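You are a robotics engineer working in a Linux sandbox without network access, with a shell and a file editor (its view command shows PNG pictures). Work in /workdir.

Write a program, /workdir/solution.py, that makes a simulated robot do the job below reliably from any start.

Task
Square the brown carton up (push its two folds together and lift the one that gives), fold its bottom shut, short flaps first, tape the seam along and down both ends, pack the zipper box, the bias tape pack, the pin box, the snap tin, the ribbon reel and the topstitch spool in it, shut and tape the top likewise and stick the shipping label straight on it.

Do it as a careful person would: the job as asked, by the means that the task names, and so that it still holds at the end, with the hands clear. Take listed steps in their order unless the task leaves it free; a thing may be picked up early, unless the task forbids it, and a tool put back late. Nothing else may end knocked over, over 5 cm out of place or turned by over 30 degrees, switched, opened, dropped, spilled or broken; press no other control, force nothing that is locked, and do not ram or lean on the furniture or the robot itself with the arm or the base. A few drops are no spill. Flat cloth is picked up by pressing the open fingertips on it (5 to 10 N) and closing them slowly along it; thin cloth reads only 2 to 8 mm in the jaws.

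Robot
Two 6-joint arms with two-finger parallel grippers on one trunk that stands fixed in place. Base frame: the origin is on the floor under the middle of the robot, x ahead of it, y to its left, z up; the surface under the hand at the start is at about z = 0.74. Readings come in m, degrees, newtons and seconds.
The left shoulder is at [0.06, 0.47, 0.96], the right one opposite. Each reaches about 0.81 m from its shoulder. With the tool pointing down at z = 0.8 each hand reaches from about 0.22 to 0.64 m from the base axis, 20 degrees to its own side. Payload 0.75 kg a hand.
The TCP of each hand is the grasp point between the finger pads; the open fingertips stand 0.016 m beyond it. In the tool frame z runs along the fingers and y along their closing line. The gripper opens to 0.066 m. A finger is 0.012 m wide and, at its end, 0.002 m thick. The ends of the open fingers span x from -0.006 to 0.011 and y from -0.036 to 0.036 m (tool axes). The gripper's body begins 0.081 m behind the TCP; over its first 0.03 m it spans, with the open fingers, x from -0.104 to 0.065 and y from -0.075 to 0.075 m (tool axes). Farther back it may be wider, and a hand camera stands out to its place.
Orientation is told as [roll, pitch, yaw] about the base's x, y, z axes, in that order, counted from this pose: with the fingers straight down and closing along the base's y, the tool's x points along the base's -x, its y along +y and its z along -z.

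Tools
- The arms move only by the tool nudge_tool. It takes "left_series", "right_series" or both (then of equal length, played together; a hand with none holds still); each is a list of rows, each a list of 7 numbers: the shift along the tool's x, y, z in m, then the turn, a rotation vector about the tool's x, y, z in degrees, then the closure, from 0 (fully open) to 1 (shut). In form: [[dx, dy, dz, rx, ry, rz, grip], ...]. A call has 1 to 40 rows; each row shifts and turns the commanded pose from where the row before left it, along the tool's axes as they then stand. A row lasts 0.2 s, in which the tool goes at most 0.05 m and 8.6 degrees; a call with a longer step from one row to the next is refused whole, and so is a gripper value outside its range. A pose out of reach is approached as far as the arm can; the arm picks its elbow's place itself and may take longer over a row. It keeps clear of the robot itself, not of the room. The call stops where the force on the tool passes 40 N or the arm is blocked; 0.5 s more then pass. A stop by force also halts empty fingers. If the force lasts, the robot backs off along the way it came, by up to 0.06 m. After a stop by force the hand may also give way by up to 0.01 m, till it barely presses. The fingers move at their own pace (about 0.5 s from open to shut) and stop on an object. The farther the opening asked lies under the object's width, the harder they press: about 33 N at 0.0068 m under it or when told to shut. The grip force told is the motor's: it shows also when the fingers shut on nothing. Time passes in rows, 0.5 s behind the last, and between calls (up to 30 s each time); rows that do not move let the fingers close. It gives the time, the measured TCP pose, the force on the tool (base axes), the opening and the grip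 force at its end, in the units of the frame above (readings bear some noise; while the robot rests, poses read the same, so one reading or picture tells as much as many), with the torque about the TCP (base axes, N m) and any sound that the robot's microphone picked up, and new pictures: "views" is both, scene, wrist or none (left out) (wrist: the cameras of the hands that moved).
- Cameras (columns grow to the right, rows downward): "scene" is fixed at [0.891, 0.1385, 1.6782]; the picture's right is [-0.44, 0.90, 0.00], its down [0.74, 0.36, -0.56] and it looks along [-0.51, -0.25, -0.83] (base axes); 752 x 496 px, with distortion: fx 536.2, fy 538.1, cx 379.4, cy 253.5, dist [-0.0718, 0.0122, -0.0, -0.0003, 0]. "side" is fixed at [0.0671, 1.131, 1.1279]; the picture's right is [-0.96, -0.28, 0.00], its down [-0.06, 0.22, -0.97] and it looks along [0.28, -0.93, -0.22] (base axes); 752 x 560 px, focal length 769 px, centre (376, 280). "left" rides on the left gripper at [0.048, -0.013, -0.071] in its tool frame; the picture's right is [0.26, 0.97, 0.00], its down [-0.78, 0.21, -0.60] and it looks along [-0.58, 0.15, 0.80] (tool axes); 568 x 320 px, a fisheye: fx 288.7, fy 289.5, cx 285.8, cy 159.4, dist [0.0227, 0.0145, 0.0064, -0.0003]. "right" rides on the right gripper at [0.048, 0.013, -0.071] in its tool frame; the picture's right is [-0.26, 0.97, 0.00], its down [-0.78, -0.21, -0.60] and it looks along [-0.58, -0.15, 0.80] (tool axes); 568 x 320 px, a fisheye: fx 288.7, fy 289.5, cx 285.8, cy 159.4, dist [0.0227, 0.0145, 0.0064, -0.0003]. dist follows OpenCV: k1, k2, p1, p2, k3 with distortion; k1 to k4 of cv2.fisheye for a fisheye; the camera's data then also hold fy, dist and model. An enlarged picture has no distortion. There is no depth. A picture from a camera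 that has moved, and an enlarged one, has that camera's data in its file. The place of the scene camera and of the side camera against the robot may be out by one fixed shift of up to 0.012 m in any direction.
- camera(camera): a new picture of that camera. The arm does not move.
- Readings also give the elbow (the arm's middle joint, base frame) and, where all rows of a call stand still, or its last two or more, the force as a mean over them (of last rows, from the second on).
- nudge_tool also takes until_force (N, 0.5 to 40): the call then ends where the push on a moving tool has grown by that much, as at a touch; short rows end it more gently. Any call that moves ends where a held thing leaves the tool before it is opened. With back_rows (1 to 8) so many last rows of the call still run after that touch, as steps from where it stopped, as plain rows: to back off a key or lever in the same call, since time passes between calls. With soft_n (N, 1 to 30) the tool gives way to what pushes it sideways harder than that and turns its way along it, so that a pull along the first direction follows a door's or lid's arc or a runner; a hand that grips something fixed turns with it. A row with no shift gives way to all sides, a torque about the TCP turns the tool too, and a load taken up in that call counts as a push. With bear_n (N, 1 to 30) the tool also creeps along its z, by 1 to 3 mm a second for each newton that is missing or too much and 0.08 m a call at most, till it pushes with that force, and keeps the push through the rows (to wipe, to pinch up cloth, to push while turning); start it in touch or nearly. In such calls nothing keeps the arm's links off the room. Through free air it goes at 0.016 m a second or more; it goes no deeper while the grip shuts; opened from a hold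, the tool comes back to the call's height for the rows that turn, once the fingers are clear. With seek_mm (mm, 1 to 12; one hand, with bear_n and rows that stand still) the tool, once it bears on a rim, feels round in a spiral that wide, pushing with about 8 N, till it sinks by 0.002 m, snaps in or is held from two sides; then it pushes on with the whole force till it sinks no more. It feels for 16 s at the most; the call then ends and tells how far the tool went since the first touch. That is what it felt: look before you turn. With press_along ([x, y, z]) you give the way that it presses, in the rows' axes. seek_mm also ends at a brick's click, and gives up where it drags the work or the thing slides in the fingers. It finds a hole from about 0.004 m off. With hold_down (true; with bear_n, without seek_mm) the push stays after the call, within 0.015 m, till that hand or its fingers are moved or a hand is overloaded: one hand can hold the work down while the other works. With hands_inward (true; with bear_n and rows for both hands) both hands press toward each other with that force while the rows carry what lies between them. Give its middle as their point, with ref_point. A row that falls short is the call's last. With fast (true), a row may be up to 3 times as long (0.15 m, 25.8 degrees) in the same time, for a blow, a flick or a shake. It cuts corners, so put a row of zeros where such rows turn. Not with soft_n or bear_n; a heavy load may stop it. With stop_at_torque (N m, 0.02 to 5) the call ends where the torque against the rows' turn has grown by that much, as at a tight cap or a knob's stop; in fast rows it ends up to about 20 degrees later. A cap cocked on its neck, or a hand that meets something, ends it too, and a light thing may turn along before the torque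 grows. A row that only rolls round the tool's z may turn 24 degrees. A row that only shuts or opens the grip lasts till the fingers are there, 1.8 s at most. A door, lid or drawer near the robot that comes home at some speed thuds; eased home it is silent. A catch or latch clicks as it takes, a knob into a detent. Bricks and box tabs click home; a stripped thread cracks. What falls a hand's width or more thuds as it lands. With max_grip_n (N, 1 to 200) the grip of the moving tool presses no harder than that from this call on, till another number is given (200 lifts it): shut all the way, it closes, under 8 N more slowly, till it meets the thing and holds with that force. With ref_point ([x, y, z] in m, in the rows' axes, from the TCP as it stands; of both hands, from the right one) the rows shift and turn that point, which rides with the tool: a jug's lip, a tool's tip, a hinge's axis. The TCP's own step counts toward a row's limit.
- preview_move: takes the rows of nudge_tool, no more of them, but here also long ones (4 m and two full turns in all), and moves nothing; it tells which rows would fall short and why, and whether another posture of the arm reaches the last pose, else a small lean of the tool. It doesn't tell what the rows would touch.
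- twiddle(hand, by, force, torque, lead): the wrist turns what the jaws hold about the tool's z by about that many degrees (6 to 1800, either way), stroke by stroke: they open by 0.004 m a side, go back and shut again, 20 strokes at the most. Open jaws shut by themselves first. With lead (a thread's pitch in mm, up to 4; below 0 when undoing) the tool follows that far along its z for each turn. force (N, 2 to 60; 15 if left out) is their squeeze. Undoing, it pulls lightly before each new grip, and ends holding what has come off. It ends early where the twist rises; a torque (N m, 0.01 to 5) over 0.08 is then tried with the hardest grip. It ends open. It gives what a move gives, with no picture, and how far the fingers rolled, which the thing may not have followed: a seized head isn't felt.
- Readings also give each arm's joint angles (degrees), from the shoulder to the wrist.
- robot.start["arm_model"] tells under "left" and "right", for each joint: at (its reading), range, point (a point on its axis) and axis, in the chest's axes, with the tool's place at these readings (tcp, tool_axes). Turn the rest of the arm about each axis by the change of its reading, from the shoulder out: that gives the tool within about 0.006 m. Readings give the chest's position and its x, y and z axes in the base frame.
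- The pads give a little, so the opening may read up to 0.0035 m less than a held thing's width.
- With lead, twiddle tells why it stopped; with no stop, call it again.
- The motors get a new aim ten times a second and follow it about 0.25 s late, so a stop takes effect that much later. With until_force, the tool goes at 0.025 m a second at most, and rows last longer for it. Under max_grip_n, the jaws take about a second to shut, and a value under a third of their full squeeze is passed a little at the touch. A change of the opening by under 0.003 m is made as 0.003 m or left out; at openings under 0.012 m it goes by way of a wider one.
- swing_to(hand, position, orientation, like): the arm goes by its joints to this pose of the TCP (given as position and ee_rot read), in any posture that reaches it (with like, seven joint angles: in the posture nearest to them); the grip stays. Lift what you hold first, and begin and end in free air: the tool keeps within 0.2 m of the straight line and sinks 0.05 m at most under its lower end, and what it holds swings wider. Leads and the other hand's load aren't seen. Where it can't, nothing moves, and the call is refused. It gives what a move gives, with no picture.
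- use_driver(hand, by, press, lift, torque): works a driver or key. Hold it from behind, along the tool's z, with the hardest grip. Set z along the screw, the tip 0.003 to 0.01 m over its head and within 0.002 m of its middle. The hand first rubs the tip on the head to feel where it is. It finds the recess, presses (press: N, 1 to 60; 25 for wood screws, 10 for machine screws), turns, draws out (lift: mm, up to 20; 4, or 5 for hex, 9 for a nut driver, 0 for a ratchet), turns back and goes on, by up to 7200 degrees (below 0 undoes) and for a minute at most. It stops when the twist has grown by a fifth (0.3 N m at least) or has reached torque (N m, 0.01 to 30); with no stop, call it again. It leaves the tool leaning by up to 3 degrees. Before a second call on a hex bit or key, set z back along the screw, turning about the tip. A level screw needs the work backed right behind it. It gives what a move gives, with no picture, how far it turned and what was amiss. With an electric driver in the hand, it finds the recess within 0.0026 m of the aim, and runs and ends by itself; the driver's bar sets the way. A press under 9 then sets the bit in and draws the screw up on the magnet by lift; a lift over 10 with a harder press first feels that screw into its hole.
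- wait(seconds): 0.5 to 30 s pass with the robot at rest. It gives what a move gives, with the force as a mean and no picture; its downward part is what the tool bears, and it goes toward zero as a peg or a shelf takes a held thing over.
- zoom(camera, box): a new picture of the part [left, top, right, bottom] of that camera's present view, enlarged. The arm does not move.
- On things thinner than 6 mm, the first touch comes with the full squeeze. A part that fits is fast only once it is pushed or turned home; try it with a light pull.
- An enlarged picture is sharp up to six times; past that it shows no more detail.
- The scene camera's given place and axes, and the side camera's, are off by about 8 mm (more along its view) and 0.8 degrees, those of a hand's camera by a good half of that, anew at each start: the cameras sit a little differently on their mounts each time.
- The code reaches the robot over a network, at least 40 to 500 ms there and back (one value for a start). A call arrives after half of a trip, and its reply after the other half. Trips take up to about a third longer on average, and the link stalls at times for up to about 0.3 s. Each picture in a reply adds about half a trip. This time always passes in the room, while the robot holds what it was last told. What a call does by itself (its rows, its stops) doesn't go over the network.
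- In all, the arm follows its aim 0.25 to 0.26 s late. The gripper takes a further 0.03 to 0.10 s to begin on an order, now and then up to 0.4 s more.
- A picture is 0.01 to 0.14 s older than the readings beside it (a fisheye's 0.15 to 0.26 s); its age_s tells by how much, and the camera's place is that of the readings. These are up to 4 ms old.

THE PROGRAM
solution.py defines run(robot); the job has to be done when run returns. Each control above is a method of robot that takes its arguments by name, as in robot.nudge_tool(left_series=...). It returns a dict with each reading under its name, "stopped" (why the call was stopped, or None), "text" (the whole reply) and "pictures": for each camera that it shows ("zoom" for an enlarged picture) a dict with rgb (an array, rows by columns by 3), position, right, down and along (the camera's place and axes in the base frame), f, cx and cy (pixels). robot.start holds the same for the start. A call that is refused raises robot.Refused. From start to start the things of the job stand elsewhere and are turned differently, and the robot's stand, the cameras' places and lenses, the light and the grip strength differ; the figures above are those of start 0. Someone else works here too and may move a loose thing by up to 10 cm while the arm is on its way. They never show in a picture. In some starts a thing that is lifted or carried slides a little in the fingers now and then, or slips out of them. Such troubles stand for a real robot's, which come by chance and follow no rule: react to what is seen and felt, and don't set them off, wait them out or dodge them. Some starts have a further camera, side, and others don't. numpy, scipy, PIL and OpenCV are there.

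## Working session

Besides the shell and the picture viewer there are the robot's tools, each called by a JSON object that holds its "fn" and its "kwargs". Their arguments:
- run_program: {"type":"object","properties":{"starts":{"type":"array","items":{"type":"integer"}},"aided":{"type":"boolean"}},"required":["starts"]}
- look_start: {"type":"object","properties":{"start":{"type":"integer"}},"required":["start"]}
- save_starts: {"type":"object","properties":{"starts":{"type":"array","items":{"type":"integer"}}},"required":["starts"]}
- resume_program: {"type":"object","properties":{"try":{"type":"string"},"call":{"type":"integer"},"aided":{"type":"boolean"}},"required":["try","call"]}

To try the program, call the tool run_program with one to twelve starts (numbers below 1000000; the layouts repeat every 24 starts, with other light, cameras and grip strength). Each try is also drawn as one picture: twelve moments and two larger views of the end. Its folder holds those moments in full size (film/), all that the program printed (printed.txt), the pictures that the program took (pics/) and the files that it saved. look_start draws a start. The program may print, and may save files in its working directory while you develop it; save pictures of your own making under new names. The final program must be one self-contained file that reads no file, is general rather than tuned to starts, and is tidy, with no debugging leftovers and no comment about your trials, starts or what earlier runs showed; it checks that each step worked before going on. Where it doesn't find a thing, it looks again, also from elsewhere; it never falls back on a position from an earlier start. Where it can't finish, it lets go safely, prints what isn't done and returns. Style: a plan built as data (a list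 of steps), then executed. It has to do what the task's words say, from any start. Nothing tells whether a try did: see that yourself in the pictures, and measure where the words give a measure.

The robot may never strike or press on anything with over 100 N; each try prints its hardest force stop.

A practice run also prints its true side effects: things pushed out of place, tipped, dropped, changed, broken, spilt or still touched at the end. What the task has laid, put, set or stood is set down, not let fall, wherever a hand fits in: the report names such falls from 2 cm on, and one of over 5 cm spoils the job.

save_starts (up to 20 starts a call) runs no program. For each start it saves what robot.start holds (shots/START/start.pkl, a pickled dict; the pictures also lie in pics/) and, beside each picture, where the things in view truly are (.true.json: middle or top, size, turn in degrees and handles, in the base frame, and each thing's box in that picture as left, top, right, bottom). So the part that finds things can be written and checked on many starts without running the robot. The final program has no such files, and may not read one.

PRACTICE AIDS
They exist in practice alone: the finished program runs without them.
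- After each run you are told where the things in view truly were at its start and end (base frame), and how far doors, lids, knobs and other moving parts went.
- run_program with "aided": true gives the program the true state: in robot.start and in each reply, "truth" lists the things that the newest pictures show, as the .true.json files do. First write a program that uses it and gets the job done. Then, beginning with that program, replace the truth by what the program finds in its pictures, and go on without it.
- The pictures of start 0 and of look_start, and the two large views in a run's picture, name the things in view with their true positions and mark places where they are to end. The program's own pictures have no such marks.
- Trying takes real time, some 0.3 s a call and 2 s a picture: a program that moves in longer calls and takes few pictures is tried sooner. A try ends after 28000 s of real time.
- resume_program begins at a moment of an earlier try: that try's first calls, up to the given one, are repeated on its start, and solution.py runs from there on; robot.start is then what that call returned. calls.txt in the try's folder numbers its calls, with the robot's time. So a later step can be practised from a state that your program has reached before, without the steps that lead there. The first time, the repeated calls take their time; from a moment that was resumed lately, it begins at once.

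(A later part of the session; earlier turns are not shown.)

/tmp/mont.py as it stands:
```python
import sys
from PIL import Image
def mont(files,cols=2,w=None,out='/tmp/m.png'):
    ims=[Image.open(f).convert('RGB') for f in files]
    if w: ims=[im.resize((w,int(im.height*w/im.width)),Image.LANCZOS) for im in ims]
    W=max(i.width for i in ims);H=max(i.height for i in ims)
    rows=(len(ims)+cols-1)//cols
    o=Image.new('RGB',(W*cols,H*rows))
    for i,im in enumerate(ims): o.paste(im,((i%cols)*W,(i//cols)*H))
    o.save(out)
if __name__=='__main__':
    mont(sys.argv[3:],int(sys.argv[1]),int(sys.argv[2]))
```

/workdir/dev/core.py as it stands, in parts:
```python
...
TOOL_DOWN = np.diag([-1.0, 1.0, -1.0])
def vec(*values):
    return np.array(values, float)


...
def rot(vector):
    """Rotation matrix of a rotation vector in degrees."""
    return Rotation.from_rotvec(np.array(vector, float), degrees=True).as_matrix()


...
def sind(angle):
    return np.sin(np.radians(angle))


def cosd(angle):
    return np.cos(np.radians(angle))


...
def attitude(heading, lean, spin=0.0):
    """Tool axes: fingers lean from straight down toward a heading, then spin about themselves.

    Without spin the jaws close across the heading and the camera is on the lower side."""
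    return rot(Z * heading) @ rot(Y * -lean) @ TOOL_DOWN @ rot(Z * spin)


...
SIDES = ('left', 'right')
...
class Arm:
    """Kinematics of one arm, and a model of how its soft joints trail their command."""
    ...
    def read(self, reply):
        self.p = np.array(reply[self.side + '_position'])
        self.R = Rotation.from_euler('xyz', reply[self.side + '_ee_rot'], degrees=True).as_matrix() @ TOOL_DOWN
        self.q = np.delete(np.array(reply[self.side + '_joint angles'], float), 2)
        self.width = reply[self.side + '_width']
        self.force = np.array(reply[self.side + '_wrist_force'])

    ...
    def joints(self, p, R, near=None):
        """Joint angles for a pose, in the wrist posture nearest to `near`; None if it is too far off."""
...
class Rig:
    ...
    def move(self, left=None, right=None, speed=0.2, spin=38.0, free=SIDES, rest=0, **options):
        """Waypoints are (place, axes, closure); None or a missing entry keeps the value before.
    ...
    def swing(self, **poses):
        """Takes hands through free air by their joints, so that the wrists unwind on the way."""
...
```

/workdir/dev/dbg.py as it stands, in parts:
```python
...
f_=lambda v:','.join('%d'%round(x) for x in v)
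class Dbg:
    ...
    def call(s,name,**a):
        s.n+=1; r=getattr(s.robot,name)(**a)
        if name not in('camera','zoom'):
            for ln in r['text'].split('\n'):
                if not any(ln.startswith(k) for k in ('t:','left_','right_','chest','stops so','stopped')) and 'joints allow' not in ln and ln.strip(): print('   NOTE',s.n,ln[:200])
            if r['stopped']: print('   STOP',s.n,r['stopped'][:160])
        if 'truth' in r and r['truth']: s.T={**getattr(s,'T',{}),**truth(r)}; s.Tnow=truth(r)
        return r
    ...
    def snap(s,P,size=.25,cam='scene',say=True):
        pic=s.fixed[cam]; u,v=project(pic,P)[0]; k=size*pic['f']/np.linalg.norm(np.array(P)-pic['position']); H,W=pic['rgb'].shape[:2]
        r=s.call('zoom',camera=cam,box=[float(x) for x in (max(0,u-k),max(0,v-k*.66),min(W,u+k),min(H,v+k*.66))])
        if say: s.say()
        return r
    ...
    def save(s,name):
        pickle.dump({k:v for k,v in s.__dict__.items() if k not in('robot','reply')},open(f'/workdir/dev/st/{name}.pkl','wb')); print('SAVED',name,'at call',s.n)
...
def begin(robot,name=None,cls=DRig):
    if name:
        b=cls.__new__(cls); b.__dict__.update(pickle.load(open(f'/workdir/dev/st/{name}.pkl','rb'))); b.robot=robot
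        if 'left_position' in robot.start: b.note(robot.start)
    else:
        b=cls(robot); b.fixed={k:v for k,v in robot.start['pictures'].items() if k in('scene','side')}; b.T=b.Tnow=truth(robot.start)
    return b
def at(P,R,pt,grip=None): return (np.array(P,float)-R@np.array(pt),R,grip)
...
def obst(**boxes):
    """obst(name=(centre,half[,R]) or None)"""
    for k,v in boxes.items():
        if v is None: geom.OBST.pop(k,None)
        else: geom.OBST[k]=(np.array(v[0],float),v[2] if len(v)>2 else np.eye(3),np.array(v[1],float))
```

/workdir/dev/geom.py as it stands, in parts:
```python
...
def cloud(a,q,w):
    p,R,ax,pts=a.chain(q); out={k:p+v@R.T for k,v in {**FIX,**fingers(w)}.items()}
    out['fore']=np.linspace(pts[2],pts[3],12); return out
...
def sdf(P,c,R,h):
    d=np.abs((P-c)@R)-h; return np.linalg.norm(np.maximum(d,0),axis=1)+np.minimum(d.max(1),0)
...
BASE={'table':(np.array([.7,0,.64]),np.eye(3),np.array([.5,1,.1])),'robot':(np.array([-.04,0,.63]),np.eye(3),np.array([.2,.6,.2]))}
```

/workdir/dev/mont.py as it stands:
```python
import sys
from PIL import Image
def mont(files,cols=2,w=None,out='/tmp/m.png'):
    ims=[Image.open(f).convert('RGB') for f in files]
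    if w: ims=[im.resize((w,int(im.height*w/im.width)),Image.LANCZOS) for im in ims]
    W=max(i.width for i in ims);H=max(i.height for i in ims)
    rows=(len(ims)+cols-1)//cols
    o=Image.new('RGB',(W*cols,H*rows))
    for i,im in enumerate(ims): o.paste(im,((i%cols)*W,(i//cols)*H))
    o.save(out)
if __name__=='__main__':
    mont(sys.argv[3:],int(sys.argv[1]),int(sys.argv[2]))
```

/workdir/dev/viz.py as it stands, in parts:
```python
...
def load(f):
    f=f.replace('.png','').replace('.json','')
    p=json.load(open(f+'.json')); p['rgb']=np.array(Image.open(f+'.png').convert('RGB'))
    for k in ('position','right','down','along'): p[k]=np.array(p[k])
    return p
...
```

```bash
cd /workdir && cp solution.py dev/x_short.py
python3 - <<'EOF'
import json
for t in json.load(open('shots/23/pics/000_scene.true.json'))['things']:
    if 'gun' in t['name'] or t['name']=='brown carton' or 'label' in t['name']: print(t)
EOF
cat > /tmp/t1.py <<'EOF'
import sys; sys.path.insert(0,'/workdir/dev')
from dbg import *
import geom
RO=vec(-.191,-.033,0)
def gunpose(c,h,s,dz,phi):
    t=rot(Z*h)@X; trav=np.cross(-Z,-t)
    u=-Z*cosd(phi)+trav*sind(phi); v=np.cross(-t,u)
    R=np.c_[-u,v,t]; return c+trav*s+Z*dz-R@RO,R
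def path(c,h,p1=0,p2=-55):
    return [gunpose(c,h,*a) for a in ((-.136,-.06,p1),(-.136,.012,p1),(0,.012,-25),(.136,.012,p2),(.136,-.06,p2),(.136,-.06,p2+25))]
a=Arm('right')
for top in (.93,.845):
  for h in (30,45,60,75,90):
    for c in (vec(.44,-.08,top),vec(.48,-.15,top)):
        out=[]
        for p,R in path(c,h):
            q=a.joints(p,R)
            if q is None: out.append('X'); continue
            C=geom.cloud(a,q,.022); d=min(geom.sdf(P,*geom.BASE['robot']).min() for P in C.values())
            out.append(f_(q[2:])+('(%d)'%(d*1000) if d<.05 else ''))
        print(top,h,c[:2],' | '.join(out))
EOF
python3 /tmp/t1.py
```

```text
{'name': 'brown carton', 'centre': [0.477, -0.055, 0.742], 'size': [0.24, 0.101, 0.004], 'yaw': -90.0, 'tilt': 0, 'foot_top_z': [0.74, 0.743]}
{'name': 'shipping label', 'centre': [0.672, 0.21, 0.815], 'size': [0.092, 0.114, 0.0], 'yaw': -90.0, 'tilt': 0, 'foot_top_z': [0.814, 0.816], 'box': [451, 195, 509, 233]}
0.93 30 [ 0.44 -0.08] 123,174,40,5 | 116,171,26,8 | 104,-123,38,-76 | 63,-100,54,-128 | 68,-107,56,-116 | 84,-112,52,-86
0.93 30 [ 0.48 -0.15] 120,153,42,21 | 113,143,30,33 | 113,-139,32,-61 | 85,-110,51,-114 | 89,-118,55,-103 | 100,-123,50,-75
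0.93 45 [ 0.44 -0.08] 110,141,42,31 | 104,129,33,46 | 112,-158,27,-45 | 92,-118,46,-107 | 96,-126,52,-95 | 105,-133,45,-67
0.93 45 [ 0.48 -0.15] 105,126,48,42 | 99,116,41,57 | 117,172,26,-18 | 109,-130,44,-95 | 112,-138,53,-84 | 118,-147,44,-55
0.93 60 [ 0.44 -0.08] 93,117,50,51 | 87,108,45,66 | 114,149,29,2 | 115,-143,40,-85 | 118,-150,51,-75 | 121,-162,42,-44
0.93 60 [ 0.48 -0.15] 86,108,57,59 | 80,101,54,72 | 117,129,38,19 | 128,-158,39,-72 | 132,-163,54,-65 | 132,180,43,-30
0.93 75 [ 0.44 -0.08] 71,102,60,68 | 64,95,58,81 | 112,118,44,28 | 132,-177,38,-57 | 136,-178,54,-56 | 133,162,45,-17
0.93 75 [ 0.48 -0.15] 62,97,67,74 | 54,92,66,86 | 112,109,56,34 | 142,160,40,-40 | 147,165,58,-47 | 139,142,52,-4
0.93 90 [ 0.44 -0.08] 38,91,71,86 | X | 104,103,63,39 | 143,138,47,-23 | 148,146,62,-38 | 137,127,59,5
0.93 90 [ 0.48 -0.15] X | X | 103,97,73,41 | 148,117,60,-10 | 154,125,71,-30 | 139,111,70,11
0.845 30 [ 0.44 -0.08] 126,175,56,3 | 124,174,42,4 | 111,-135,48,-59 | 68,-108,57,-114 | 68,-113,59,-106(38) | 87,-119,57,-74
0.845 30 [ 0.48 -0.15] 123,159,56,12 | 121,154,44,19 | 120,-151,45,-46 | 89,-119,56,-101 | 89,-123,60,-92(38) | 103,-131,57,-62
0.845 45 [ 0.44 -0.08] 113,148,54,20 | 111,142,44,29 | 118,-166,42,-36 | 97,-128,53,-93 | 96,-132,59,-85(12) | 108,-141,55,-55
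0.845 45 [ 0.48 -0.15] 108,134,57,29 | 106,128,49,40 | 124,175,43,-21 | 113,-139,54,-82 | 113,-143,63,-74(34) | 121,-153,57,-45
0.845 60 [ 0.44 -0.08] 96,125,56,38 | 94,119,51,49 | 121,159,44,-10 | 119,-151,53,-74 | 119,-154,63,-67(12) | 124,-166,57,-38
0.845 60 [ 0.48 -0.15] 89,115,61,46 | 87,110,57,57 | 124,142,50,2 | 132,-163,56,-64 | 132,-165,70,-60(17) | 135,180,61,-30
0.845 75 [ 0.44 -0.08] 75,108,63,55 | 72,103,60,65 | 118,130,53,10 | 137,-178,57,-56 | 137,-178,72,-56(12) | 136,165,63,-23
0.845 75 [ 0.48 -0.15] 66,101,69,62 | 63,97,67,72 | 119,118,62,17 | 147,165,62,-48 | 147,167,79,-53(15) | 143,149,69,-18
0.845 90 [ 0.44 -0.08] 44,95,72,74 | 39,92,71,84 | 111,110,67,23 | 149,147,65,-40 | 148,150,81,-50(12) | 140,134,71,-12
0.845 90 [ 0.48 -0.15] 25,91,79,84 | X | 109,101,76,26 | 154,126,73,-34 | 154,129,87,-51(26) | 143,117,78,-8
```

```bash
cd /workdir && cat > /tmp/t1.py <<'EOF'
import sys; sys.path.insert(0,'/workdir/dev')
from dbg import *
import geom
def gunpose(c,h,s,dz,phi,gam):
    t=rot(Z*h)@X; trav=np.cross(-Z,-t)
    u=-Z*cosd(phi)+trav*sind(phi); v=np.cross(-t,u)
    G=np.c_[u,v,-t]; R=G@rot(Y*-gam)@TOOL_DOWN
    return c+trav*s+Z*dz-G@vec(.191,-.033,0),R
def path(c,h,gam,p1=0,p2=-55):
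    return [gunpose(c,h,*a,gam) for a in ((-.136,-.06,p1),(-.136,.012,p1),(0,.012,-25),(.136,.012,p2),(.136,-.06,p2),(.136,-.06,p2+25))]
a=Arm('right')
for gam in (20,35):
 for top in (.93,.845):
  for h in (45,60,75,90):
    for c in (vec(.45,-.10,top),):
        out=[]
        for p,R in path(c,h,gam):
            q=a.joints(p,R)
            if q is None: out.append('X'); continue
            C=geom.cloud(a,q,.022); d=min(geom.sdf(P,*geom.BASE['robot']).min() for P in C.values())
            out.append(f_(q[2:])+('(%d)'%(d*1000) if d<.05 else ''))
        print(gam,top,h,' | '.join(out))
EOF
python3 /tmp/t1.py; python3 dev/mont.py 3 500 $(ls runs/027_start23/pics/*.png | tail -6)
```

```text
20 0.93 45 101,90,26,80 | 92,65,29,108 | 102,-73,19,-128 | 81,-87,57,-134 | 87,-94,57,-121 | 98,-91,41,-105
20 0.93 60 83,78,42,88 | 73,66,46,105 | 107,40,6,112 | 108,-100,45,-121 | 113,-112,48,-104 | 116,-112,26,-90
20 0.93 75 60,71,59,94 | 46,64,64,109 | 106,77,27,69 | 128,-120,31,-107 | 134,-138,41,-86 | 129,-176,14,-36
20 0.93 90 X | X | 101,77,49,62 | 143,174,16,-51 | 151,177,36,-55 | 136,110,30,26
20 0.845 45 108,117,29,49 | 102,94,26,75 | 112,-117,21,-81 | 88,-96,57,-118 | 89,-102,59,-107(30) | 104,-107,43,-84
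20 0.845 60 90,93,41,67 | 85,80,42,84 | 117,163,12,-11 | 114,-114,49,-102 | 115,-122,55,-88(29) | 122,-135,35,-63
20 0.845 75 69,79,55,79 | 62,72,58,92 | 117,109,28,33 | 135,-140,43,-83 | 137,-148,56,-70(29) | 136,-178,33,-33
20 0.845 90 34,70,72,93 | X | 112,91,48,41 | 152,177,40,-55 | 154,178,62,-56(29) | 143,135,42,-4
35 0.93 45 90,42,33,127 | 78,32,43,140 | 89,-42,39,-158 | 62,-72,72,-150 | 71,-76,69,-138 | 84,-63,51,-131
35 0.93 60 72,48,48,116 | 58,40,58,128 | 96,-15,27,168 | 95,-78,58,-140 | 102,-86,56,-126 | 105,-66,34,-133
35 0.93 75 45,48,66,115 | X | 98,27,29,118 | 119,-87,43,-136 | 126,-102,44,-115 | 120,-58,16,-150
35 0.93 90 X | X | 96,49,44,88 | 137,-93,22,-138 | 145,-129,29,-99 | 130,54,14,86
35 0.845 45 99,64,24,102 | 92,44,31,124 | 102,-60,29,-137 | 72,-76,68,-136 | 75,-80,67,-126(42) | 92,-74,46,-114
35 0.845 60 82,59,40,100 | 74,49,47,114 | 108,-33,12,-173 | 102,-88,56,-123 | 105,-95,56,-110(42) | 113,-90,31,-105
35 0.845 75 59,55,57,101 | 48,49,65,112 | 110,51,17,92 | 127,-105,45,-111 | 130,-117,50,-93(42) | 129,-124,16,-82
35 0.845 90 X | X | 108,65,36,68 | 147,-133,31,-94 | 151,-149,47,-74(42) | 139,134,16,3
```

View /tmp/m.png

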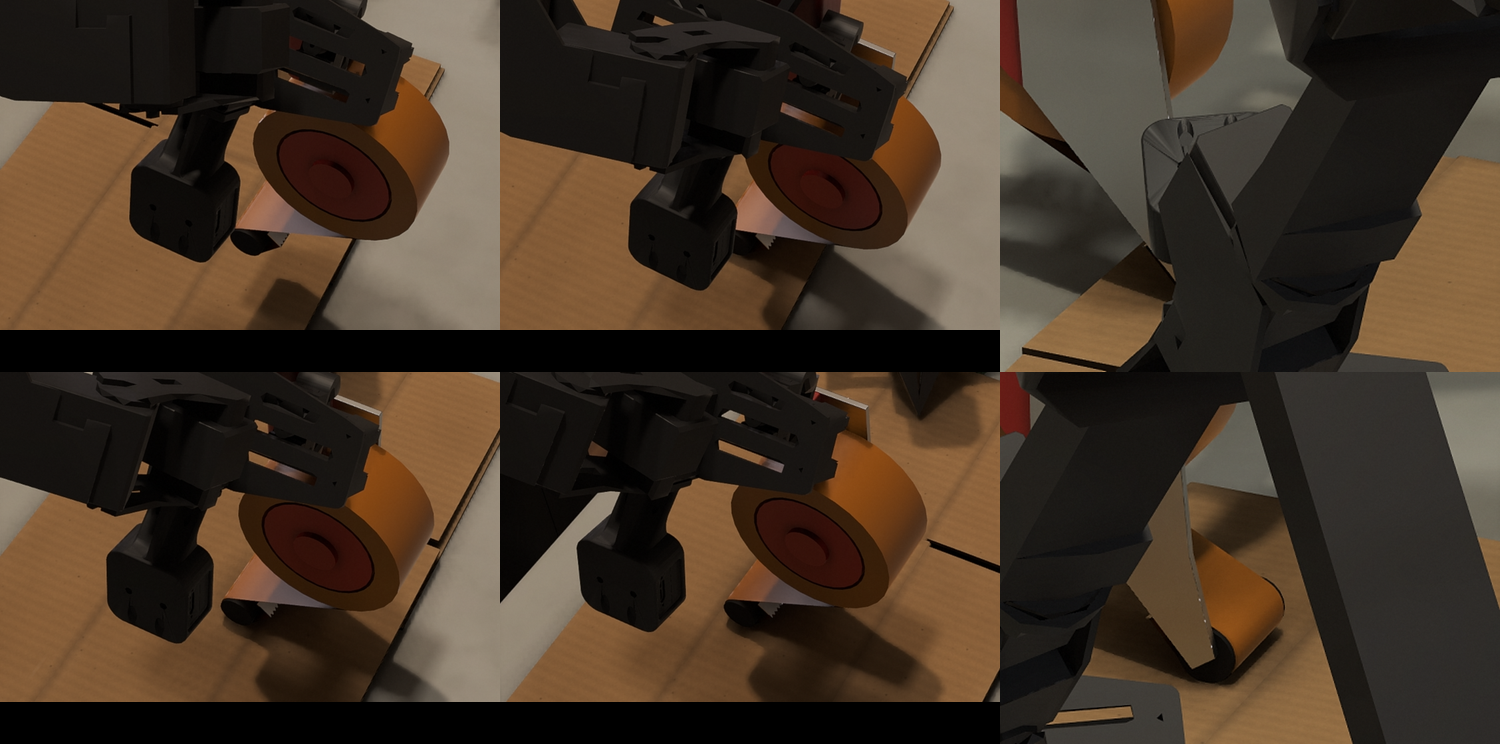

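```bash
cd /workdir
cat > solution.py <<'EOF'
import sys
sys.path.insert(0,'/workdir/dev')
from dbg import *
tip=vec(0,0,.016)
def paths(P): return {h:[p[h] for p in P] for h in SIDES}
def run(robot):
    b=begin(robot,'short'); L,Rr=b.left,b.right
    c=vec(.433,-.073,.926)
    def rep(t): b.rep('left',t,None,tip); b.rep('right','',None,tip)
    obst(tube=(c-Z*.05,(.089,.124,.138)))
    def grip(c,yaw,g,z=.055): return (c+rot(Z*yaw)@vec(-.087,0,z),attitude(yaw-90,0,0),g)
    b.move(left=[(L.p+vec(-.03,.12,.02),)],right=[(Rr.p+vec(0,-.04,.08),)])
    b.swing(right=grip(c+vec(0,-.08,0),3,.3,.125)); b.move(right=grip(c,3,.3,.125)); obst(tube=None)
    b.move(right=grip(c,3,.3),speed=.1); b.move(right=grip(c,3,1),rest=3,free=()); b.rep('right','pinch')
    c2=vec(.46,-.11,.926)
    b.move(right=[grip(c+(c2-c)*k,3+87*k,1,.058) for k in np.linspace(0,1,10)],speed=.1,spin=30,free=(),rest=2); b.rep('right','turned'); b.snap(c2,.25)
    b.move(right=grip(c2,90,.3),rest=2); b.move(right=grip(c2,90,.3,.125)); b.snap(c2,.25)
    b.save('yawed')
    t=b.T['brown carton']
    if abs(t['yaw'])<30: c=np.array(t['centre'])*vec(1,1,0)+rot(Z*t['yaw'])@vec(0,.087,.926); C=rot(Z*t['yaw'])
    else: c=c2; C=np.eye(3)
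    obst(tube=(c-Z*.05,(.124,.089,.138)))
    def flap(a,r=.055):
        y=.089-r*sind(a)+.004*cosd(a); z=r*cosd(a)+.004*sind(a)
        return dict(right=at(c+C@vec(.03,-y,z),C@attitude(90,np.interp(a,(0,90),(55,35)),90),tip,1),
                    left=at(c+C@vec(-.03,y,z+.007),C@attitude(-45,40,180),vec(0,-.035,.016),0))
    b.move(right=(Rr.p+vec(0,-.08,0),))
    b.swing(**{h:(p[0]+Y*(.03 if h=='left' else -.03),p[1],p[2]) for h,p in flap(-30).items()})
    obst(tube=(c-Z*.095,(.124,.089,.092)))
    b.move(**paths([flap(a) for a in (-30,0,20,40,60,75,90,95)]),speed=.1,free=()); rep('90'); b.snap(c,.25)
    b.move(left=at(c+C@vec(-.02,0,.002),C@attitude(-45,40,180),tip,0),speed=.05,free=()); rep('astride')
    b.move(right=[flap(a)['right'] for a in (70,40,0)]); b.rep('left','hold',None,tip); b.snap(c,.2); b.call('camera',camera='left')
    b.c,b.C=c,C; b.save('held')
EOF
python3 dev/dry.py 23 v
```

```text
[75]pinch r p=346,-78,980 e=0,0,-1 r=0,0,0 F=1,1,1 w=20
[76]turned r p=460,-197,982 e=0,0,-2 r=0,0,0 F=1,1,1 w=20
[83]90 l p=405,-101,932 e=0,0,0 r=0,0,0 F=0,0,0 w=66
[83] r p=490,-144,925 e=0,0,0 r=0,0,0 F=1,1,1 w=20
[85]astride l p=440,-110,928 e=0,0,0 r=0,0,0 F=0,0,0 w=66
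[85] r p=490,-144,925 e=0,0,0 r=0,0,0 F=1,1,1 w=20
[86]hold l p=440,-110,928 e=0,0,0 r=0,0,0 F=0,0,0 w=66
dry ok, t=36
```

```bash
cd /workdir && sed -i 's/vec(0,-.035,.016),0))/vec(0,.035,.016),0))/' solution.py && python3 dev/dry.py 23
```

```text
Traceback (most recent call last):
  File "/workdir/dev/dry.py", line 61, in <module>
    os.chdir('/tmp'); sp=importlib.util.spec_from_file_location('sol','/workdir/solution.py'); m=importlib.util.module_from_spec(sp); sp.loader.exec_module(m); m.run(f); print('dry ok, t=%.0f'%f.t)
                                                                                                                                                                ~~~~~^^^
  File "/workdir/solution.py", line 28, in run
    b.swing(**{h:(p[0]+Y*(.03 if h=='left' else -.03),p[1],p[2]) for h,p in flap(-30).items()})
    ~~~~~~~^^^^^^^^^^^^^^^^^^^^^^^^^^^^^^^^^^^^^^^^^^^^^^^^^^^^^^^^^^^^^^^^^^^^^^^^^^^^^^^^^^^^
  File "/workdir/dev/core.py", line 203, in swing
    return self.move(**paths, speed=0.24, spin=42)
           ~~~~~~~~~^^^^^^^^^^^^^^^^^^^^^^^^^^^^^^
  File "/workdir/dev/core.py", line 177, in move
    self.add_rows(rows, {side: self.arms[side].command(*between(starts[side], ends[side], step / count))
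                               ~~~~~~~~~~~~~~~~~~~~~~~^^^^^^^^^^^^^^^^^^^^^^^^^^^^^^^^^^^^^^^^^^^^^^^^^^
  File "/workdir/dev/core.py", line 126, in command
    raise Setback(f'the {self.side} arm does not reach {np.round(p, 3)}, joints {q}')
core.Setback: the left arm does not reach [0.447 0.077 0.988], joints [  45.339   15.81    91.407    0.331   33.673 -174.296]
```

{"fn": "resume_program", "kwargs": {"try": "036_start23", "call": 70, "aided": true}}

```text
start 23: the program crashed; ended at 179 s after 11 calls; force stops 0; side effects: none; picture: runs/037_start23/film.png
truly, at the start (base frame, m): brown carton middle [0.477, -0.055, 0.742], turned -90.0 degrees; zipper box middle [0.337, 0.163, 0.754], turned -59.0 degrees; brown carton inside top [0.432, -0.055, 0.828], turned -90.0 degrees; bias tape pack middle [0.474, 0.132, 0.751], turned 70.0 degrees; pin box middle [0.558, 0.334, 0.752], turned 9.0 degrees; snap tin middle [0.445, 0.342, 0.755], turned 91.0 degrees; ribbon reel middle [0.467, 0.267, 0.754], turned 104.0 degrees; topstitch spool middle [0.377, 0.316, 0.768], turned 40.0 degrees; shipping label middle [0.672, 0.21, 0.815], turned -90.0 degrees; brown carton left bottom flap middle [0.387, -0.02, 0.749], turned to 0.0 degrees (shut 90.0, open 0.0); brown carton front bottom flap middle [0.383, -0.055, 0.742], turned to 0.0 degrees (shut 90.0, open 0.0); brown carton back bottom flap middle [0.383, -0.225, 0.752], turned to 0.0 degrees (shut 90.0, open 0.0); brown carton left wall middle [0.477, -0.02, 0.749], turned to 2.0 degrees (shut 90.0, open 0.0); brown carton right bottom flap middle [0.387, -0.26, 0.745], turned to -0.0 degrees (shut 90.0, open 0.0); brown carton back wall middle [0.477, -0.225, 0.752], turned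 to 178.0 degrees (shut 90.0, open 0.0); brown carton right wall middle [0.477, -0.26, 0.745], turned to 2.0 degrees (shut 90.0, open 0.0)
truly, at the end (base frame, m): brown carton middle [0.459, -0.21, 0.876], turned 0.0 degrees; zipper box middle [0.337, 0.163, 0.754], turned -59.0 degrees; brown carton inside top [0.459, -0.123, 0.921], turned 0.0 degrees; bias tape pack middle [0.472, 0.162, 0.751], turned 80.0 degrees; pin box middle [0.558, 0.334, 0.752], turned 9.0 degrees; snap tin middle [0.445, 0.342, 0.755], turned 91.0 degrees; ribbon reel middle [0.467, 0.267, 0.754], turned 104.0 degrees; topstitch spool middle [0.377, 0.316, 0.768], turned 40.0 degrees; shipping label middle [0.672, 0.21, 0.815], turned -90.0 degrees; brown carton front bottom flap middle [0.459, -0.21, 0.97], turned to 0.2 degrees (shut 90.0, open 0.0); brown carton left bottom flap middle [0.379, -0.125, 0.943], turned to 62.3 degrees (shut 90.0, open 0.0); brown carton right bottom flap middle [0.546, -0.121, 0.943], turned to 63.0 degrees (shut 90.0, open 0.0); brown carton back bottom flap middle [0.465, -0.036, 0.97], turned to -0.1 degrees (shut 90.0, open 0.0); brown carton left wall middle [0.34, -0.123, 0.876], turned to 87.5 degrees (shut 90.0, open 0.0); brown carton right wall middle [0.584, -0.122, 0.876], turned to 87.5 degrees (shut 90.0, open 0.0); brown carton back wall middle [0.465, -0.036, 0.876], turned to 92.5 degrees (shut 90.0, open 0.0)
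truly, parts that move: brown carton left bottom flap turns from 90 (shut) to 0 (open) degrees: 0 at the start, -0.8 to 119 on the way, 62.3 at the end; brown carton front bottom flap turns from 90 (shut) to 0 (open) degrees: 0 at the start, -0.4 to 1.3 on the way, 0.2 at the end; brown carton back bottom flap turns from 90 (shut) to 0 (open) degrees: 0 at the start, -0.4 to 0 on the way, -0.1 at the end; brown carton left wall turns from 90 (shut) to 0 (open) degrees: 2 at the start, 2 to 87.7 on the way, 87.5 at the end; brown carton right bottom flap turns from 90 (shut) to 0 (open) degrees: -0 at the start, -1 to 120.5 on the way, 63 at the end; brown carton back wall turns from 90 (shut) to 0 (open) degrees: 178 at the start, 92.3 to 178 on the way, 92.5 at the end; brown carton right wall turns from 90 (shut) to 0 (open) degrees: 2 at the start, 2 to 87.7 on the way, 87.5 at the end; brown carton left top flap turns from 90 (shut) to 0 (open) degrees: 1.2 at the start, 1.2 to 1.2 on the way, 1.2 at the end
[75]pinch r p=347,-78,977 e=1,0,-4 r=0,0,0 F=3,5,0 w=3
[76]turned r p=463,-200,985 e=3,-3,1 r=0,0,-1 F=-5,-4,-1 w=3
   [77] T carton(461,-206,886 yaw 0.0 tilt 92)  bb=0 fb=0 ft=1 lb=62 lw=87 rb=63 rw=87
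   [80] T carton(459,-210,876 yaw 0.0 tilt 90)  bb=0 fb=0 lb=62 lw=87 rb=63 rw=87
SAVED yawed at call 80
Traceback (most recent call last):
  File "solution.py", line 28, in run
    b.swing(**{h:(p[0]+Y*(.03 if h=='left' else -.03),p[1],p[2]) for h,p in flap(-30).items()})
    ~~~~~~~^^^^^^^^^^^^^^^^^^^^^^^^^^^^^^^^^^^^^^^^^^^^^^^^^^^^^^^^^^^^^^^^^^^^^^^^^^^^^^^^^^^^
  File "/workdir/dev/core.py", line 203, in swing
    return self.move(**paths, speed=0.24, spin=42)
           ~~~~~~~~~^^^^^^^^^^^^^^^^^^^^^^^^^^^^^^
  File "/workdir/dev/core.py", line 177, in move
    self.add_rows(rows, {side: self.arms[side].command(*between(starts[side], ends[side], step / count))
                               ~~~~~~~~~~~~~~~~~~~~~~~^^^^^^^^^^^^^^^^^^^^^^^^^^^^^^^^^^^^^^^^^^^^^^^^^^
  File "/workdir/dev/core.py", line 126, in command
    raise Setback(f'the {self.side} arm does not reach {np.round(p, 3)}, joints {q}')
core.Setback: the left arm does not reach [0.446 0.059 0.991], joints [  47.282   17.643   88.568   -2.635   33.838 -176.062]
```

```bash
cd /workdir && cp solution.py dev/x_yaw.py && python3 - <<'EOF'
s=open('solution.py').read()
a=s.index("    c=vec(.433"); e=s.index("    t=b.T['brown")
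s=s[:a]+"    def rep(t): b.rep('left',t,None,tip); b.rep('right','',None,tip)\n"+s[e:]
s=s.replace("begin(robot,'short')","begin(robot,'yawed')").replace("attitude(-45,40,180)","attitude(-45,40,0)").replace("vec(0,.035,.016),0))","vec(0,-.035,.016),0))").replace("z+.007","z+.009").replace("vec(-.02,0,.002)","vec(-.02,0,.005)")
open('solution.py','w').write(s)
EOF
python3 dev/dry.py 23
```

```text
dry ok, t=12
```

{"fn": "resume_program", "kwargs": {"try": "037_start23", "call": 80, "aided": true}}

```text
start 23: the program ran to its end; ended at 191 s after 8 calls; force stops 0; side effects: parcel back bottom is still touched; parcel front bottom is still touched; picture: runs/038_start23/film.png
truly, at the start (base frame, m): brown carton middle [0.477, -0.055, 0.742], turned -90.0 degrees; zipper box middle [0.337, 0.163, 0.754], turned -59.0 degrees; brown carton inside top [0.432, -0.055, 0.828], turned -90.0 degrees; bias tape pack middle [0.474, 0.132, 0.751], turned 70.0 degrees; pin box middle [0.558, 0.334, 0.752], turned 9.0 degrees; snap tin middle [0.445, 0.342, 0.755], turned 91.0 degrees; ribbon reel middle [0.467, 0.267, 0.754], turned 104.0 degrees; topstitch spool middle [0.377, 0.316, 0.768], turned 40.0 degrees; shipping label middle [0.672, 0.21, 0.815], turned -90.0 degrees; brown carton left bottom flap middle [0.387, -0.02, 0.749], turned to 0.0 degrees (shut 90.0, open 0.0); brown carton front bottom flap middle [0.383, -0.055, 0.742], turned to 0.0 degrees (shut 90.0, open 0.0); brown carton back bottom flap middle [0.383, -0.225, 0.752], turned to 0.0 degrees (shut 90.0, open 0.0); brown carton left wall middle [0.477, -0.02, 0.749], turned to 2.0 degrees (shut 90.0, open 0.0); brown carton right bottom flap middle [0.387, -0.26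, 0.745], turned to -0.0 degrees (shut 90.0, open 0.0); brown carton back wall middle [0.477, -0.225, 0.752], turned to 178.0 degrees (shut 90.0, open 0.0); brown carton right wall middle [0.477, -0.26, 0.745], turned to 2.0 degrees (shut 90.0, open 0.0)
truly, at the end (base frame, m): brown carton middle [0.548, -0.266, 0.899], turned 42.0 degrees; zipper box middle [0.337, 0.163, 0.754], turned -59.0 degrees; brown carton inside top [0.486, -0.198, 0.932], turned 42.0 degrees; bias tape pack middle [0.472, 0.162, 0.751], turned 80.0 degrees; pin box middle [0.558, 0.334, 0.752], turned 9.0 degrees; snap tin middle [0.445, 0.342, 0.755], turned 91.0 degrees; ribbon reel middle [0.467, 0.267, 0.754], turned 104.0 degrees; topstitch spool middle [0.377, 0.316, 0.768], turned 40.0 degrees; shipping label middle [0.672, 0.21, 0.815], turned -90.0 degrees; brown carton back bottom flap middle [0.426, -0.13, 0.968], turned to 3.0 degrees (shut 90.0, open 0.0); brown carton front bottom flap middle [0.537, -0.254, 0.992], turned to 4.0 degrees (shut 90.0, open 0.0); brown carton back wall middle [0.433, -0.138, 0.875], turned to 90.5 degrees (shut 90.0, open 0.0); brown carton left bottom flap middle [0.423, -0.252, 0.954], turned to 62.3 degrees (shut 90.0, open 0.0); brown carton right bottom flap middle [0.546, -0.139, 0.953], turned to 63.0 degrees (shut 90.0, open 0.0); brown carton front top flap middle [0.556, -0.275, 0.806], turned to 1.3 degrees (shut 90.0, open 0.0); brown carton left wall middle [0.401, -0.284, 0.887], turned to 89.5 degrees (shut 90.0, open 0.0)
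truly, parts that move: brown carton left bottom flap turns from 90 (shut) to 0 (open) degrees: 0 at the start, 0 to 62.4 on the way, 62.3 at the end; brown carton front bottom flap turns from 90 (shut) to 0 (open) degrees: 0 at the start, -0.4 to 5.1 on the way, 4 at the end; brown carton back bottom flap turns from 90 (shut) to 0 (open) degrees: 0 at the start, -0.2 to 5.1 on the way, 3 at the end; brown carton left wall turns from 90 (shut) to 0 (open) degrees: 2 at the start, 2 to 89.9 on the way, 89.5 at the end; brown carton right bottom flap turns from 90 (shut) to 0 (open) degrees: -0 at the start, -0 to 63.3 on the way, 63 at the end; brown carton back wall turns from 90 (shut) to 0 (open) degrees: 178 at the start, 90.1 to 178 on the way, 90.5 at the end; brown carton right wall turns from 90 (shut) to 0 (open) degrees: 2 at the start, 2 to 87.7 on the way, 87.5 at the end; brown carton right top flap turns from 90 (shut) to 0 (open) degrees: -0 at the start, -0 to -0 on the way, -0 at the end
   STOP 83 stopped in row 10 (right hand): the arm was blocked; the commanded pose is now the measured one
[83]90 l p=463,-47,939 e=0,0,0 r=0,0,0 F=0,0,-2 w=66
[83] r p=537,-233,940 e=0,0,0 r=0,0,0 F=5,0,-2 w=0
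   [84] T carton(530,-224,878 yaw 27.0 tilt 90)  bb=1 fb=1 ft=1 lb=62 lw=88 rb=63
[85]astride l p=431,-124,962 e=-8,-1,31 r=0,-2,-2 F=-19,28,1 w=65
[85] r p=554,-269,940 e=16,-37,-1 r=-1,-1,-3 F=18,-20,-1 w=0
   STOP 86 stopped in row 4 (right hand): the arm was blocked (hand on something outside); the commanded pose is now the measured one
[86]hold l p=420,-130,953 e=-19,-7,22 r=0,-1,-3 F=2,-4,1 w=66
   [87] T carton(548,-266,900 yaw 42.0 tilt 98)  bb=3 fb=4 ft=1 lb=62 lw=89 rb=63
SAVED held at call 88
```

```bash
cd /workdir && ls runs/038_start23/pics | tail -8; python3 dev/mont.py 2 700 $(ls runs/038_start23/pics/*.png | tail -4)
```

```text
109_zoom.json
109_zoom.png
114_zoom.json
114_zoom.png
117_zoom.json
117_zoom.png
118_left.json
118_left.png
```

View /tmp/m.png

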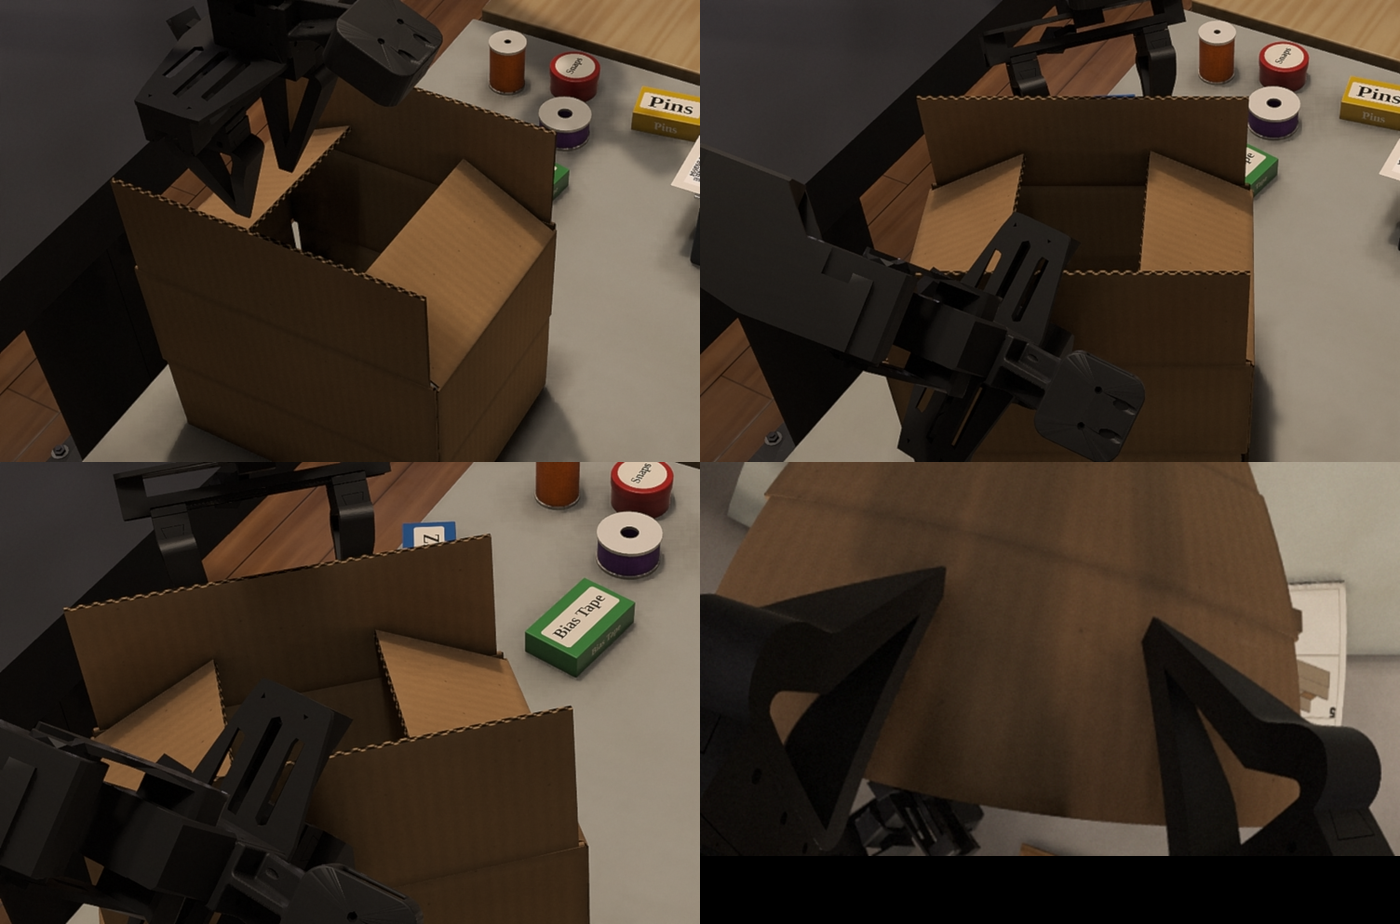

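```bash
cd /workdir && cp solution.py dev/x_long.py
cat > solution.py <<'EOF'
import sys
sys.path.insert(0,'/workdir/dev')
from dbg import *
tip=vec(0,0,.016)
def paths(P): return {h:[p[h] for p in P] for h in SIDES}
def run(robot):
    b=begin(robot,'short'); L,Rr=b.left,b.right
    c=vec(.433,-.074,.926); C=rot(Z*3)
    def rep(t): b.rep('left',t,None,tip); b.rep('right','',None,tip)
    obst(near=(c+vec(-.087,0,.044),(.002,.12,.044)),far=(c+vec(.087,0,.044),(.002,.12,.044)))
    def crease(d,z,w):
        return {h:at(c+C@vec(.012,s*(.12-d+w/2),z),C@attitude(0,12,0),tip,1-w/.066) for h,s in (('left',1),('right',-1))}
    b.move(left=(L.p+vec(0,.03,.04),),right=(Rr.p+vec(0,-.03,.04),))
    b.swing(**crease(.045,.06,.066)); b.snap(c,.25)
    b.move(**crease(.045,-.035,.066),speed=.08,free=()); rep('in'); b.snap(c,.25)
    for w in (.04,.026,.018,.012):
        b.move(**crease(w/2+.001,-.035,w),speed=.04,rest=3,free=()); rep(str(w)); b.snap(c,.25)
    b.move(**crease(.04,-.035,.066),rest=2,free=()); b.move(**crease(.04,.06,.066),speed=.08); b.snap(c,.25)
    b.save('creased')
EOF
python3 dev/dry.py 23
```

```text
   near [15] l.cube/near=4@5/6 r.cube/near=15@5/6 l.d405/far=11@5/6 r.d405/far=8@5/6
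   near [17] l.d405/far=11@0/5 l.cube/near=4@4/5 r.d405/far=8@0/5
   near [17] l.d405/far=11@0/4 l.cube/near=4@1/4 r.d405/far=9@0/4
   near [17] l.d405/far=11@0/4 l.cube/near=4@0/4 r.d405/far=9@0/4
   near [17] l.d405/far=11@0/4 l.cube/near=4@0/4 r.d405/far=9@0/4
   near [18] l.d405/far=11@2/3 l.cube/near=4@0/3 r.d405/far=9@2/3
   near [18] l.cube/near=4@0/6
dry ok, t=17
```

{"fn": "resume_program", "kwargs": {"try": "036_start23", "call": 70, "aided": true}}

```text
start 23: the program ran to its end; ended at 176 s after 16 calls; force stops 0; side effects: none; picture: runs/039_start23/film.png
truly, at the start (base frame, m): brown carton middle [0.477, -0.055, 0.742], turned -90.0 degrees; zipper box middle [0.337, 0.163, 0.754], turned -59.0 degrees; brown carton inside top [0.432, -0.055, 0.828], turned -90.0 degrees; bias tape pack middle [0.474, 0.132, 0.751], turned 70.0 degrees; pin box middle [0.558, 0.334, 0.752], turned 9.0 degrees; snap tin middle [0.445, 0.342, 0.755], turned 91.0 degrees; ribbon reel middle [0.467, 0.267, 0.754], turned 104.0 degrees; topstitch spool middle [0.377, 0.316, 0.768], turned 40.0 degrees; shipping label middle [0.672, 0.21, 0.815], turned -90.0 degrees; brown carton left bottom flap middle [0.387, -0.02, 0.749], turned to 0.0 degrees (shut 90.0, open 0.0); brown carton front bottom flap middle [0.383, -0.055, 0.742], turned to 0.0 degrees (shut 90.0, open 0.0); brown carton back bottom flap middle [0.383, -0.225, 0.752], turned to 0.0 degrees (shut 90.0, open 0.0); brown carton left wall middle [0.477, -0.02, 0.749], turned to 2.0 degrees (shut 90.0, open 0.0); brown carton right bottom flap middle [0.387, -0.26, 0.745], turned to -0.0 degrees (shut 90.0, open 0.0); brown carton back wall middle [0.477, -0.225, 0.752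], turned to 178.0 degrees (shut 90.0, open 0.0); brown carton right wall middle [0.477, -0.26, 0.745], turned to 2.0 degrees (shut 90.0, open 0.0)
truly, at the end (base frame, m): brown carton middle [0.347, -0.082, 0.876], turned -87.0 degrees; zipper box middle [0.337, 0.163, 0.754], turned -59.0 degrees; brown carton inside top [0.434, -0.078, 0.921], turned -87.0 degrees; bias tape pack middle [0.472, 0.162, 0.751], turned 80.0 degrees; pin box middle [0.558, 0.334, 0.752], turned 9.0 degrees; snap tin middle [0.445, 0.342, 0.755], turned 91.0 degrees; ribbon reel middle [0.467, 0.267, 0.754], turned 104.0 degrees; topstitch spool middle [0.377, 0.316, 0.768], turned 40.0 degrees; shipping label middle [0.672, 0.21, 0.815], turned -90.0 degrees; brown carton right bottom flap middle [0.437, -0.156, 0.919], turned to 96.3 degrees (shut 90.0, open 0.0); brown carton left bottom flap middle [0.43, 0.001, 0.92], turned to 94.8 degrees (shut 90.0, open 0.0); brown carton right wall middle [0.44, -0.199, 0.876], turned to 90.1 degrees (shut 90.0, open 0.0); brown carton left wall middle [0.428, 0.044, 0.876], turned to 90.1 degrees (shut 90.0, open 0.0); brown carton back bottom flap middle [0.521, -0.073, 0.97], turned to -0.2 degrees (shut 90.0, open 0.0); brown carton front bottom flap middle [0.347, -0.082, 0.97], turned to -0.4 degrees (shut 90.0, open 0.0); brown carton back wall middle [0.521, -0.073, 0.876], turned to 89.9 degrees (shut 90.0, open 0.0)
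truly, parts that move: brown carton left bottom flap turns from 90 (shut) to 0 (open) degrees: 0 at the start, 0 to 162.7 on the way, 94.8 at the end; brown carton front bottom flap turns from 90 (shut) to 0 (open) degrees: 0 at the start, -0.4 to 0 on the way, -0.4 at the end; brown carton back bottom flap turns from 90 (shut) to 0 (open) degrees: 0 at the start, -0.2 to 0 on the way, -0.2 at the end; brown carton left wall turns from 90 (shut) to 0 (open) degrees: 2 at the start, 2 to 90.6 on the way, 90.1 at the end; brown carton right bottom flap turns from 90 (shut) to 0 (open) degrees: -0 at the start, -0 to 165.6 on the way, 96.3 at the end; brown carton back wall turns from 90 (shut) to 0 (open) degrees: 178 at the start, 89.4 to 178 on the way, 89.9 at the end; brown carton right wall turns from 90 (shut) to 0 (open) degrees: 2 at the start, 2 to 90.6 on the way, 90.1 at the end; brown carton right top flap turns from 90 (shut) to 0 (open) degrees: -0 at the start, -0 to -0 on the way, -0 at the end
   [73] T carton(346,-77,876 yaw -87.0 tilt 90)  bb=0 fb=0 lb=62 lw=87 rb=63 rw=87
[74]in l p=440,33,896 e=0,-1,5 r=0,-1,0 F=0,-2,5 w=66
[74] r p=452,-180,894 e=1,1,3 r=0,-1,0 F=0,1,6 w=66
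   [75] T carton(346,-77,876 yaw -87.0 tilt 90)  lb=126 lt=1 lw=87 rb=127 rt=0 rw=87
[76]0.04 l p=436,40,895 e=-3,-5,4 r=-1,-1,0 F=4,-10,1 w=41
[76] r p=451,-187,891 e=-1,5,0 r=0,-1,0 F=4,8,0 w=40
   [77] T carton(345,-76,876 yaw -87.0 tilt 90)  lb=142 lt=1 lw=87 rb=144 rt=0 rw=87
[78]0.026 l p=435,40,896 e=-3,-5,5 r=-1,0,0 F=3,-9,0 w=26
[78] r p=450,-187,891 e=-1,5,0 r=0,0,0 F=3,8,-1 w=27
   [79] T carton(344,-72,876 yaw -87.0 tilt 90)  lb=147 lt=1 lw=86 rb=155 rt=0 rw=86
   STOP 80 stopped in row 2 (left hand): the held thing left the tool; the commanded pose is now the measured one
[80]0.018 l p=435,40,895 e=0,0,0 r=0,0,0 F=-2,1,-1 w=17
[80] r p=449,-186,891 e=0,0,0 r=0,0,0 F=0,2,2 w=19
   [81] T carton(344,-73,876 yaw -87.0 tilt 90)  lb=154 lt=1 lw=86 rb=159 rt=0 rw=86
   STOP 82 stopped in row 2 (left hand): the held thing left the tool; the commanded pose is now the measured one
[82]0.012 l p=436,41,896 e=0,0,0 r=0,0,0 F=0,-1,1 w=13
[82] r p=450,-189,892 e=0,0,0 r=0,0,0 F=0,2,0 w=13
   [83] T carton(345,-80,877 yaw -87.0 tilt 90)  lb=162 lt=1 lw=90 rb=165 rt=0 rw=90
   [86] T carton(347,-82,876 yaw -87.0 tilt 90)  bb=0 fb=0 lb=94 lw=90 rb=96 rw=90
SAVED creased at call 86
```

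```bash
cd /workdir && cp solution.py dev/x_crease.py
ls runs/039_start23/pics | tail -3; python3 - <<'EOF'
import json,glob
T={}
for f in sorted(glob.glob('shots/23/pics/*.true.json'))+sorted(glob.glob('shots/7/pics/*.true.json'))+sorted(glob.glob('shots/0/pics/*.true.json')):
    for t in json.load(open(f))['things']: T[t['name']]=t
for n,t in T.items(): print(n,t.get('size'),{k:v for k,v in t.items() if k not in('name','centre','size','box','yaw','tilt','foot_top_z')})
EOF
```

```text
110_zoom.png
114_zoom.json
114_zoom.png
brown carton [0.24, 0.101, 0.004] {}
zipper box [0.095, 0.044, 0.028] {}
brown carton inside [0.228, 0.158] {'top': [0.363, -0.18, 0.828]}
bias tape pack [0.08, 0.05, 0.022] {}
pin box [0.072, 0.046, 0.024] {}
snap tin [0.054, 0.054, 0.03] {}
ribbon reel [0.054, 0.051, 0.028] {}
topstitch spool [0.04, 0.038, 0.056] {}
shipping label [0.092, 0.114, 0.0] {}
brown carton left bottom flap None {'handles': [[0.285, -0.2, 0.75]], 'moves': 'turns', 'axis': [0.34, -0.94, 0.03], 'pivot': [0.349, -0.148, 0.749], 'now': 0.0, 'shut_open': [90.0, 0.0]}
brown carton front bottom flap None {'handles': [[0.271, -0.172, 0.742]], 'moves': 'turns', 'axis': [-0.34, 0.94, 0.0], 'pivot': [0.357, -0.182, 0.742], 'now': 0.0, 'shut_open': [90.0, 0.0]}
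brown carton back bottom flap None {'handles': [[0.354, -0.405, 0.752]], 'moves': 'turns', 'axis': [0.34, -0.94, 0.0], 'pivot': [0.415, -0.342, 0.752], 'now': 0.0, 'shut_open': [90.0, 0.0]}
brown carton left wall None {'moves': 'turns', 'axis': [-0.94, -0.34, 0.0], 'pivot': [0.422, -0.212, 0.75], 'now': 2.0, 'shut_open': [90.0, 0.0]}
brown carton right bottom flap None {'handles': [[0.352, -0.233, 0.744]], 'moves': 'turns', 'axis': [0.0, 1.0, -0.03], 'pivot': [0.43, -0.26, 0.745], 'now': -0.0, 'shut_open': [90.0, 0.0]}
brown carton back wall None {'moves': 'turns', 'axis': [-0.94, -0.34, 0.0], 'pivot': [0.503, -0.438, 0.75], 'now': 178.0, 'shut_open': [90.0, 0.0]}
brown carton right wall None {'moves': 'turns', 'axis': [-1.0, 0.0, 0.0], 'pivot': [0.477, -0.175, 0.743], 'now': 2.0, 'shut_open': [90.0, 0.0]}
brown carton left top flap None {'handles': [[0.511, -0.09, 0.749]], 'moves': 'turns', 'axis': [-0.34, 0.94, -0.03], 'pivot': [0.437, -0.116, 0.749], 'now': 0.0, 'shut_open': [90.0, 0.0]}
brown carton front top flap None {'handles': [[0.526, -0.122, 0.742]], 'moves': 'turns', 'axis': [0.34, -0.94, 0.0], 'pivot': [0.453, -0.148, 0.742], 'now': 0.0, 'shut_open': [90.0, 0.0]}
```

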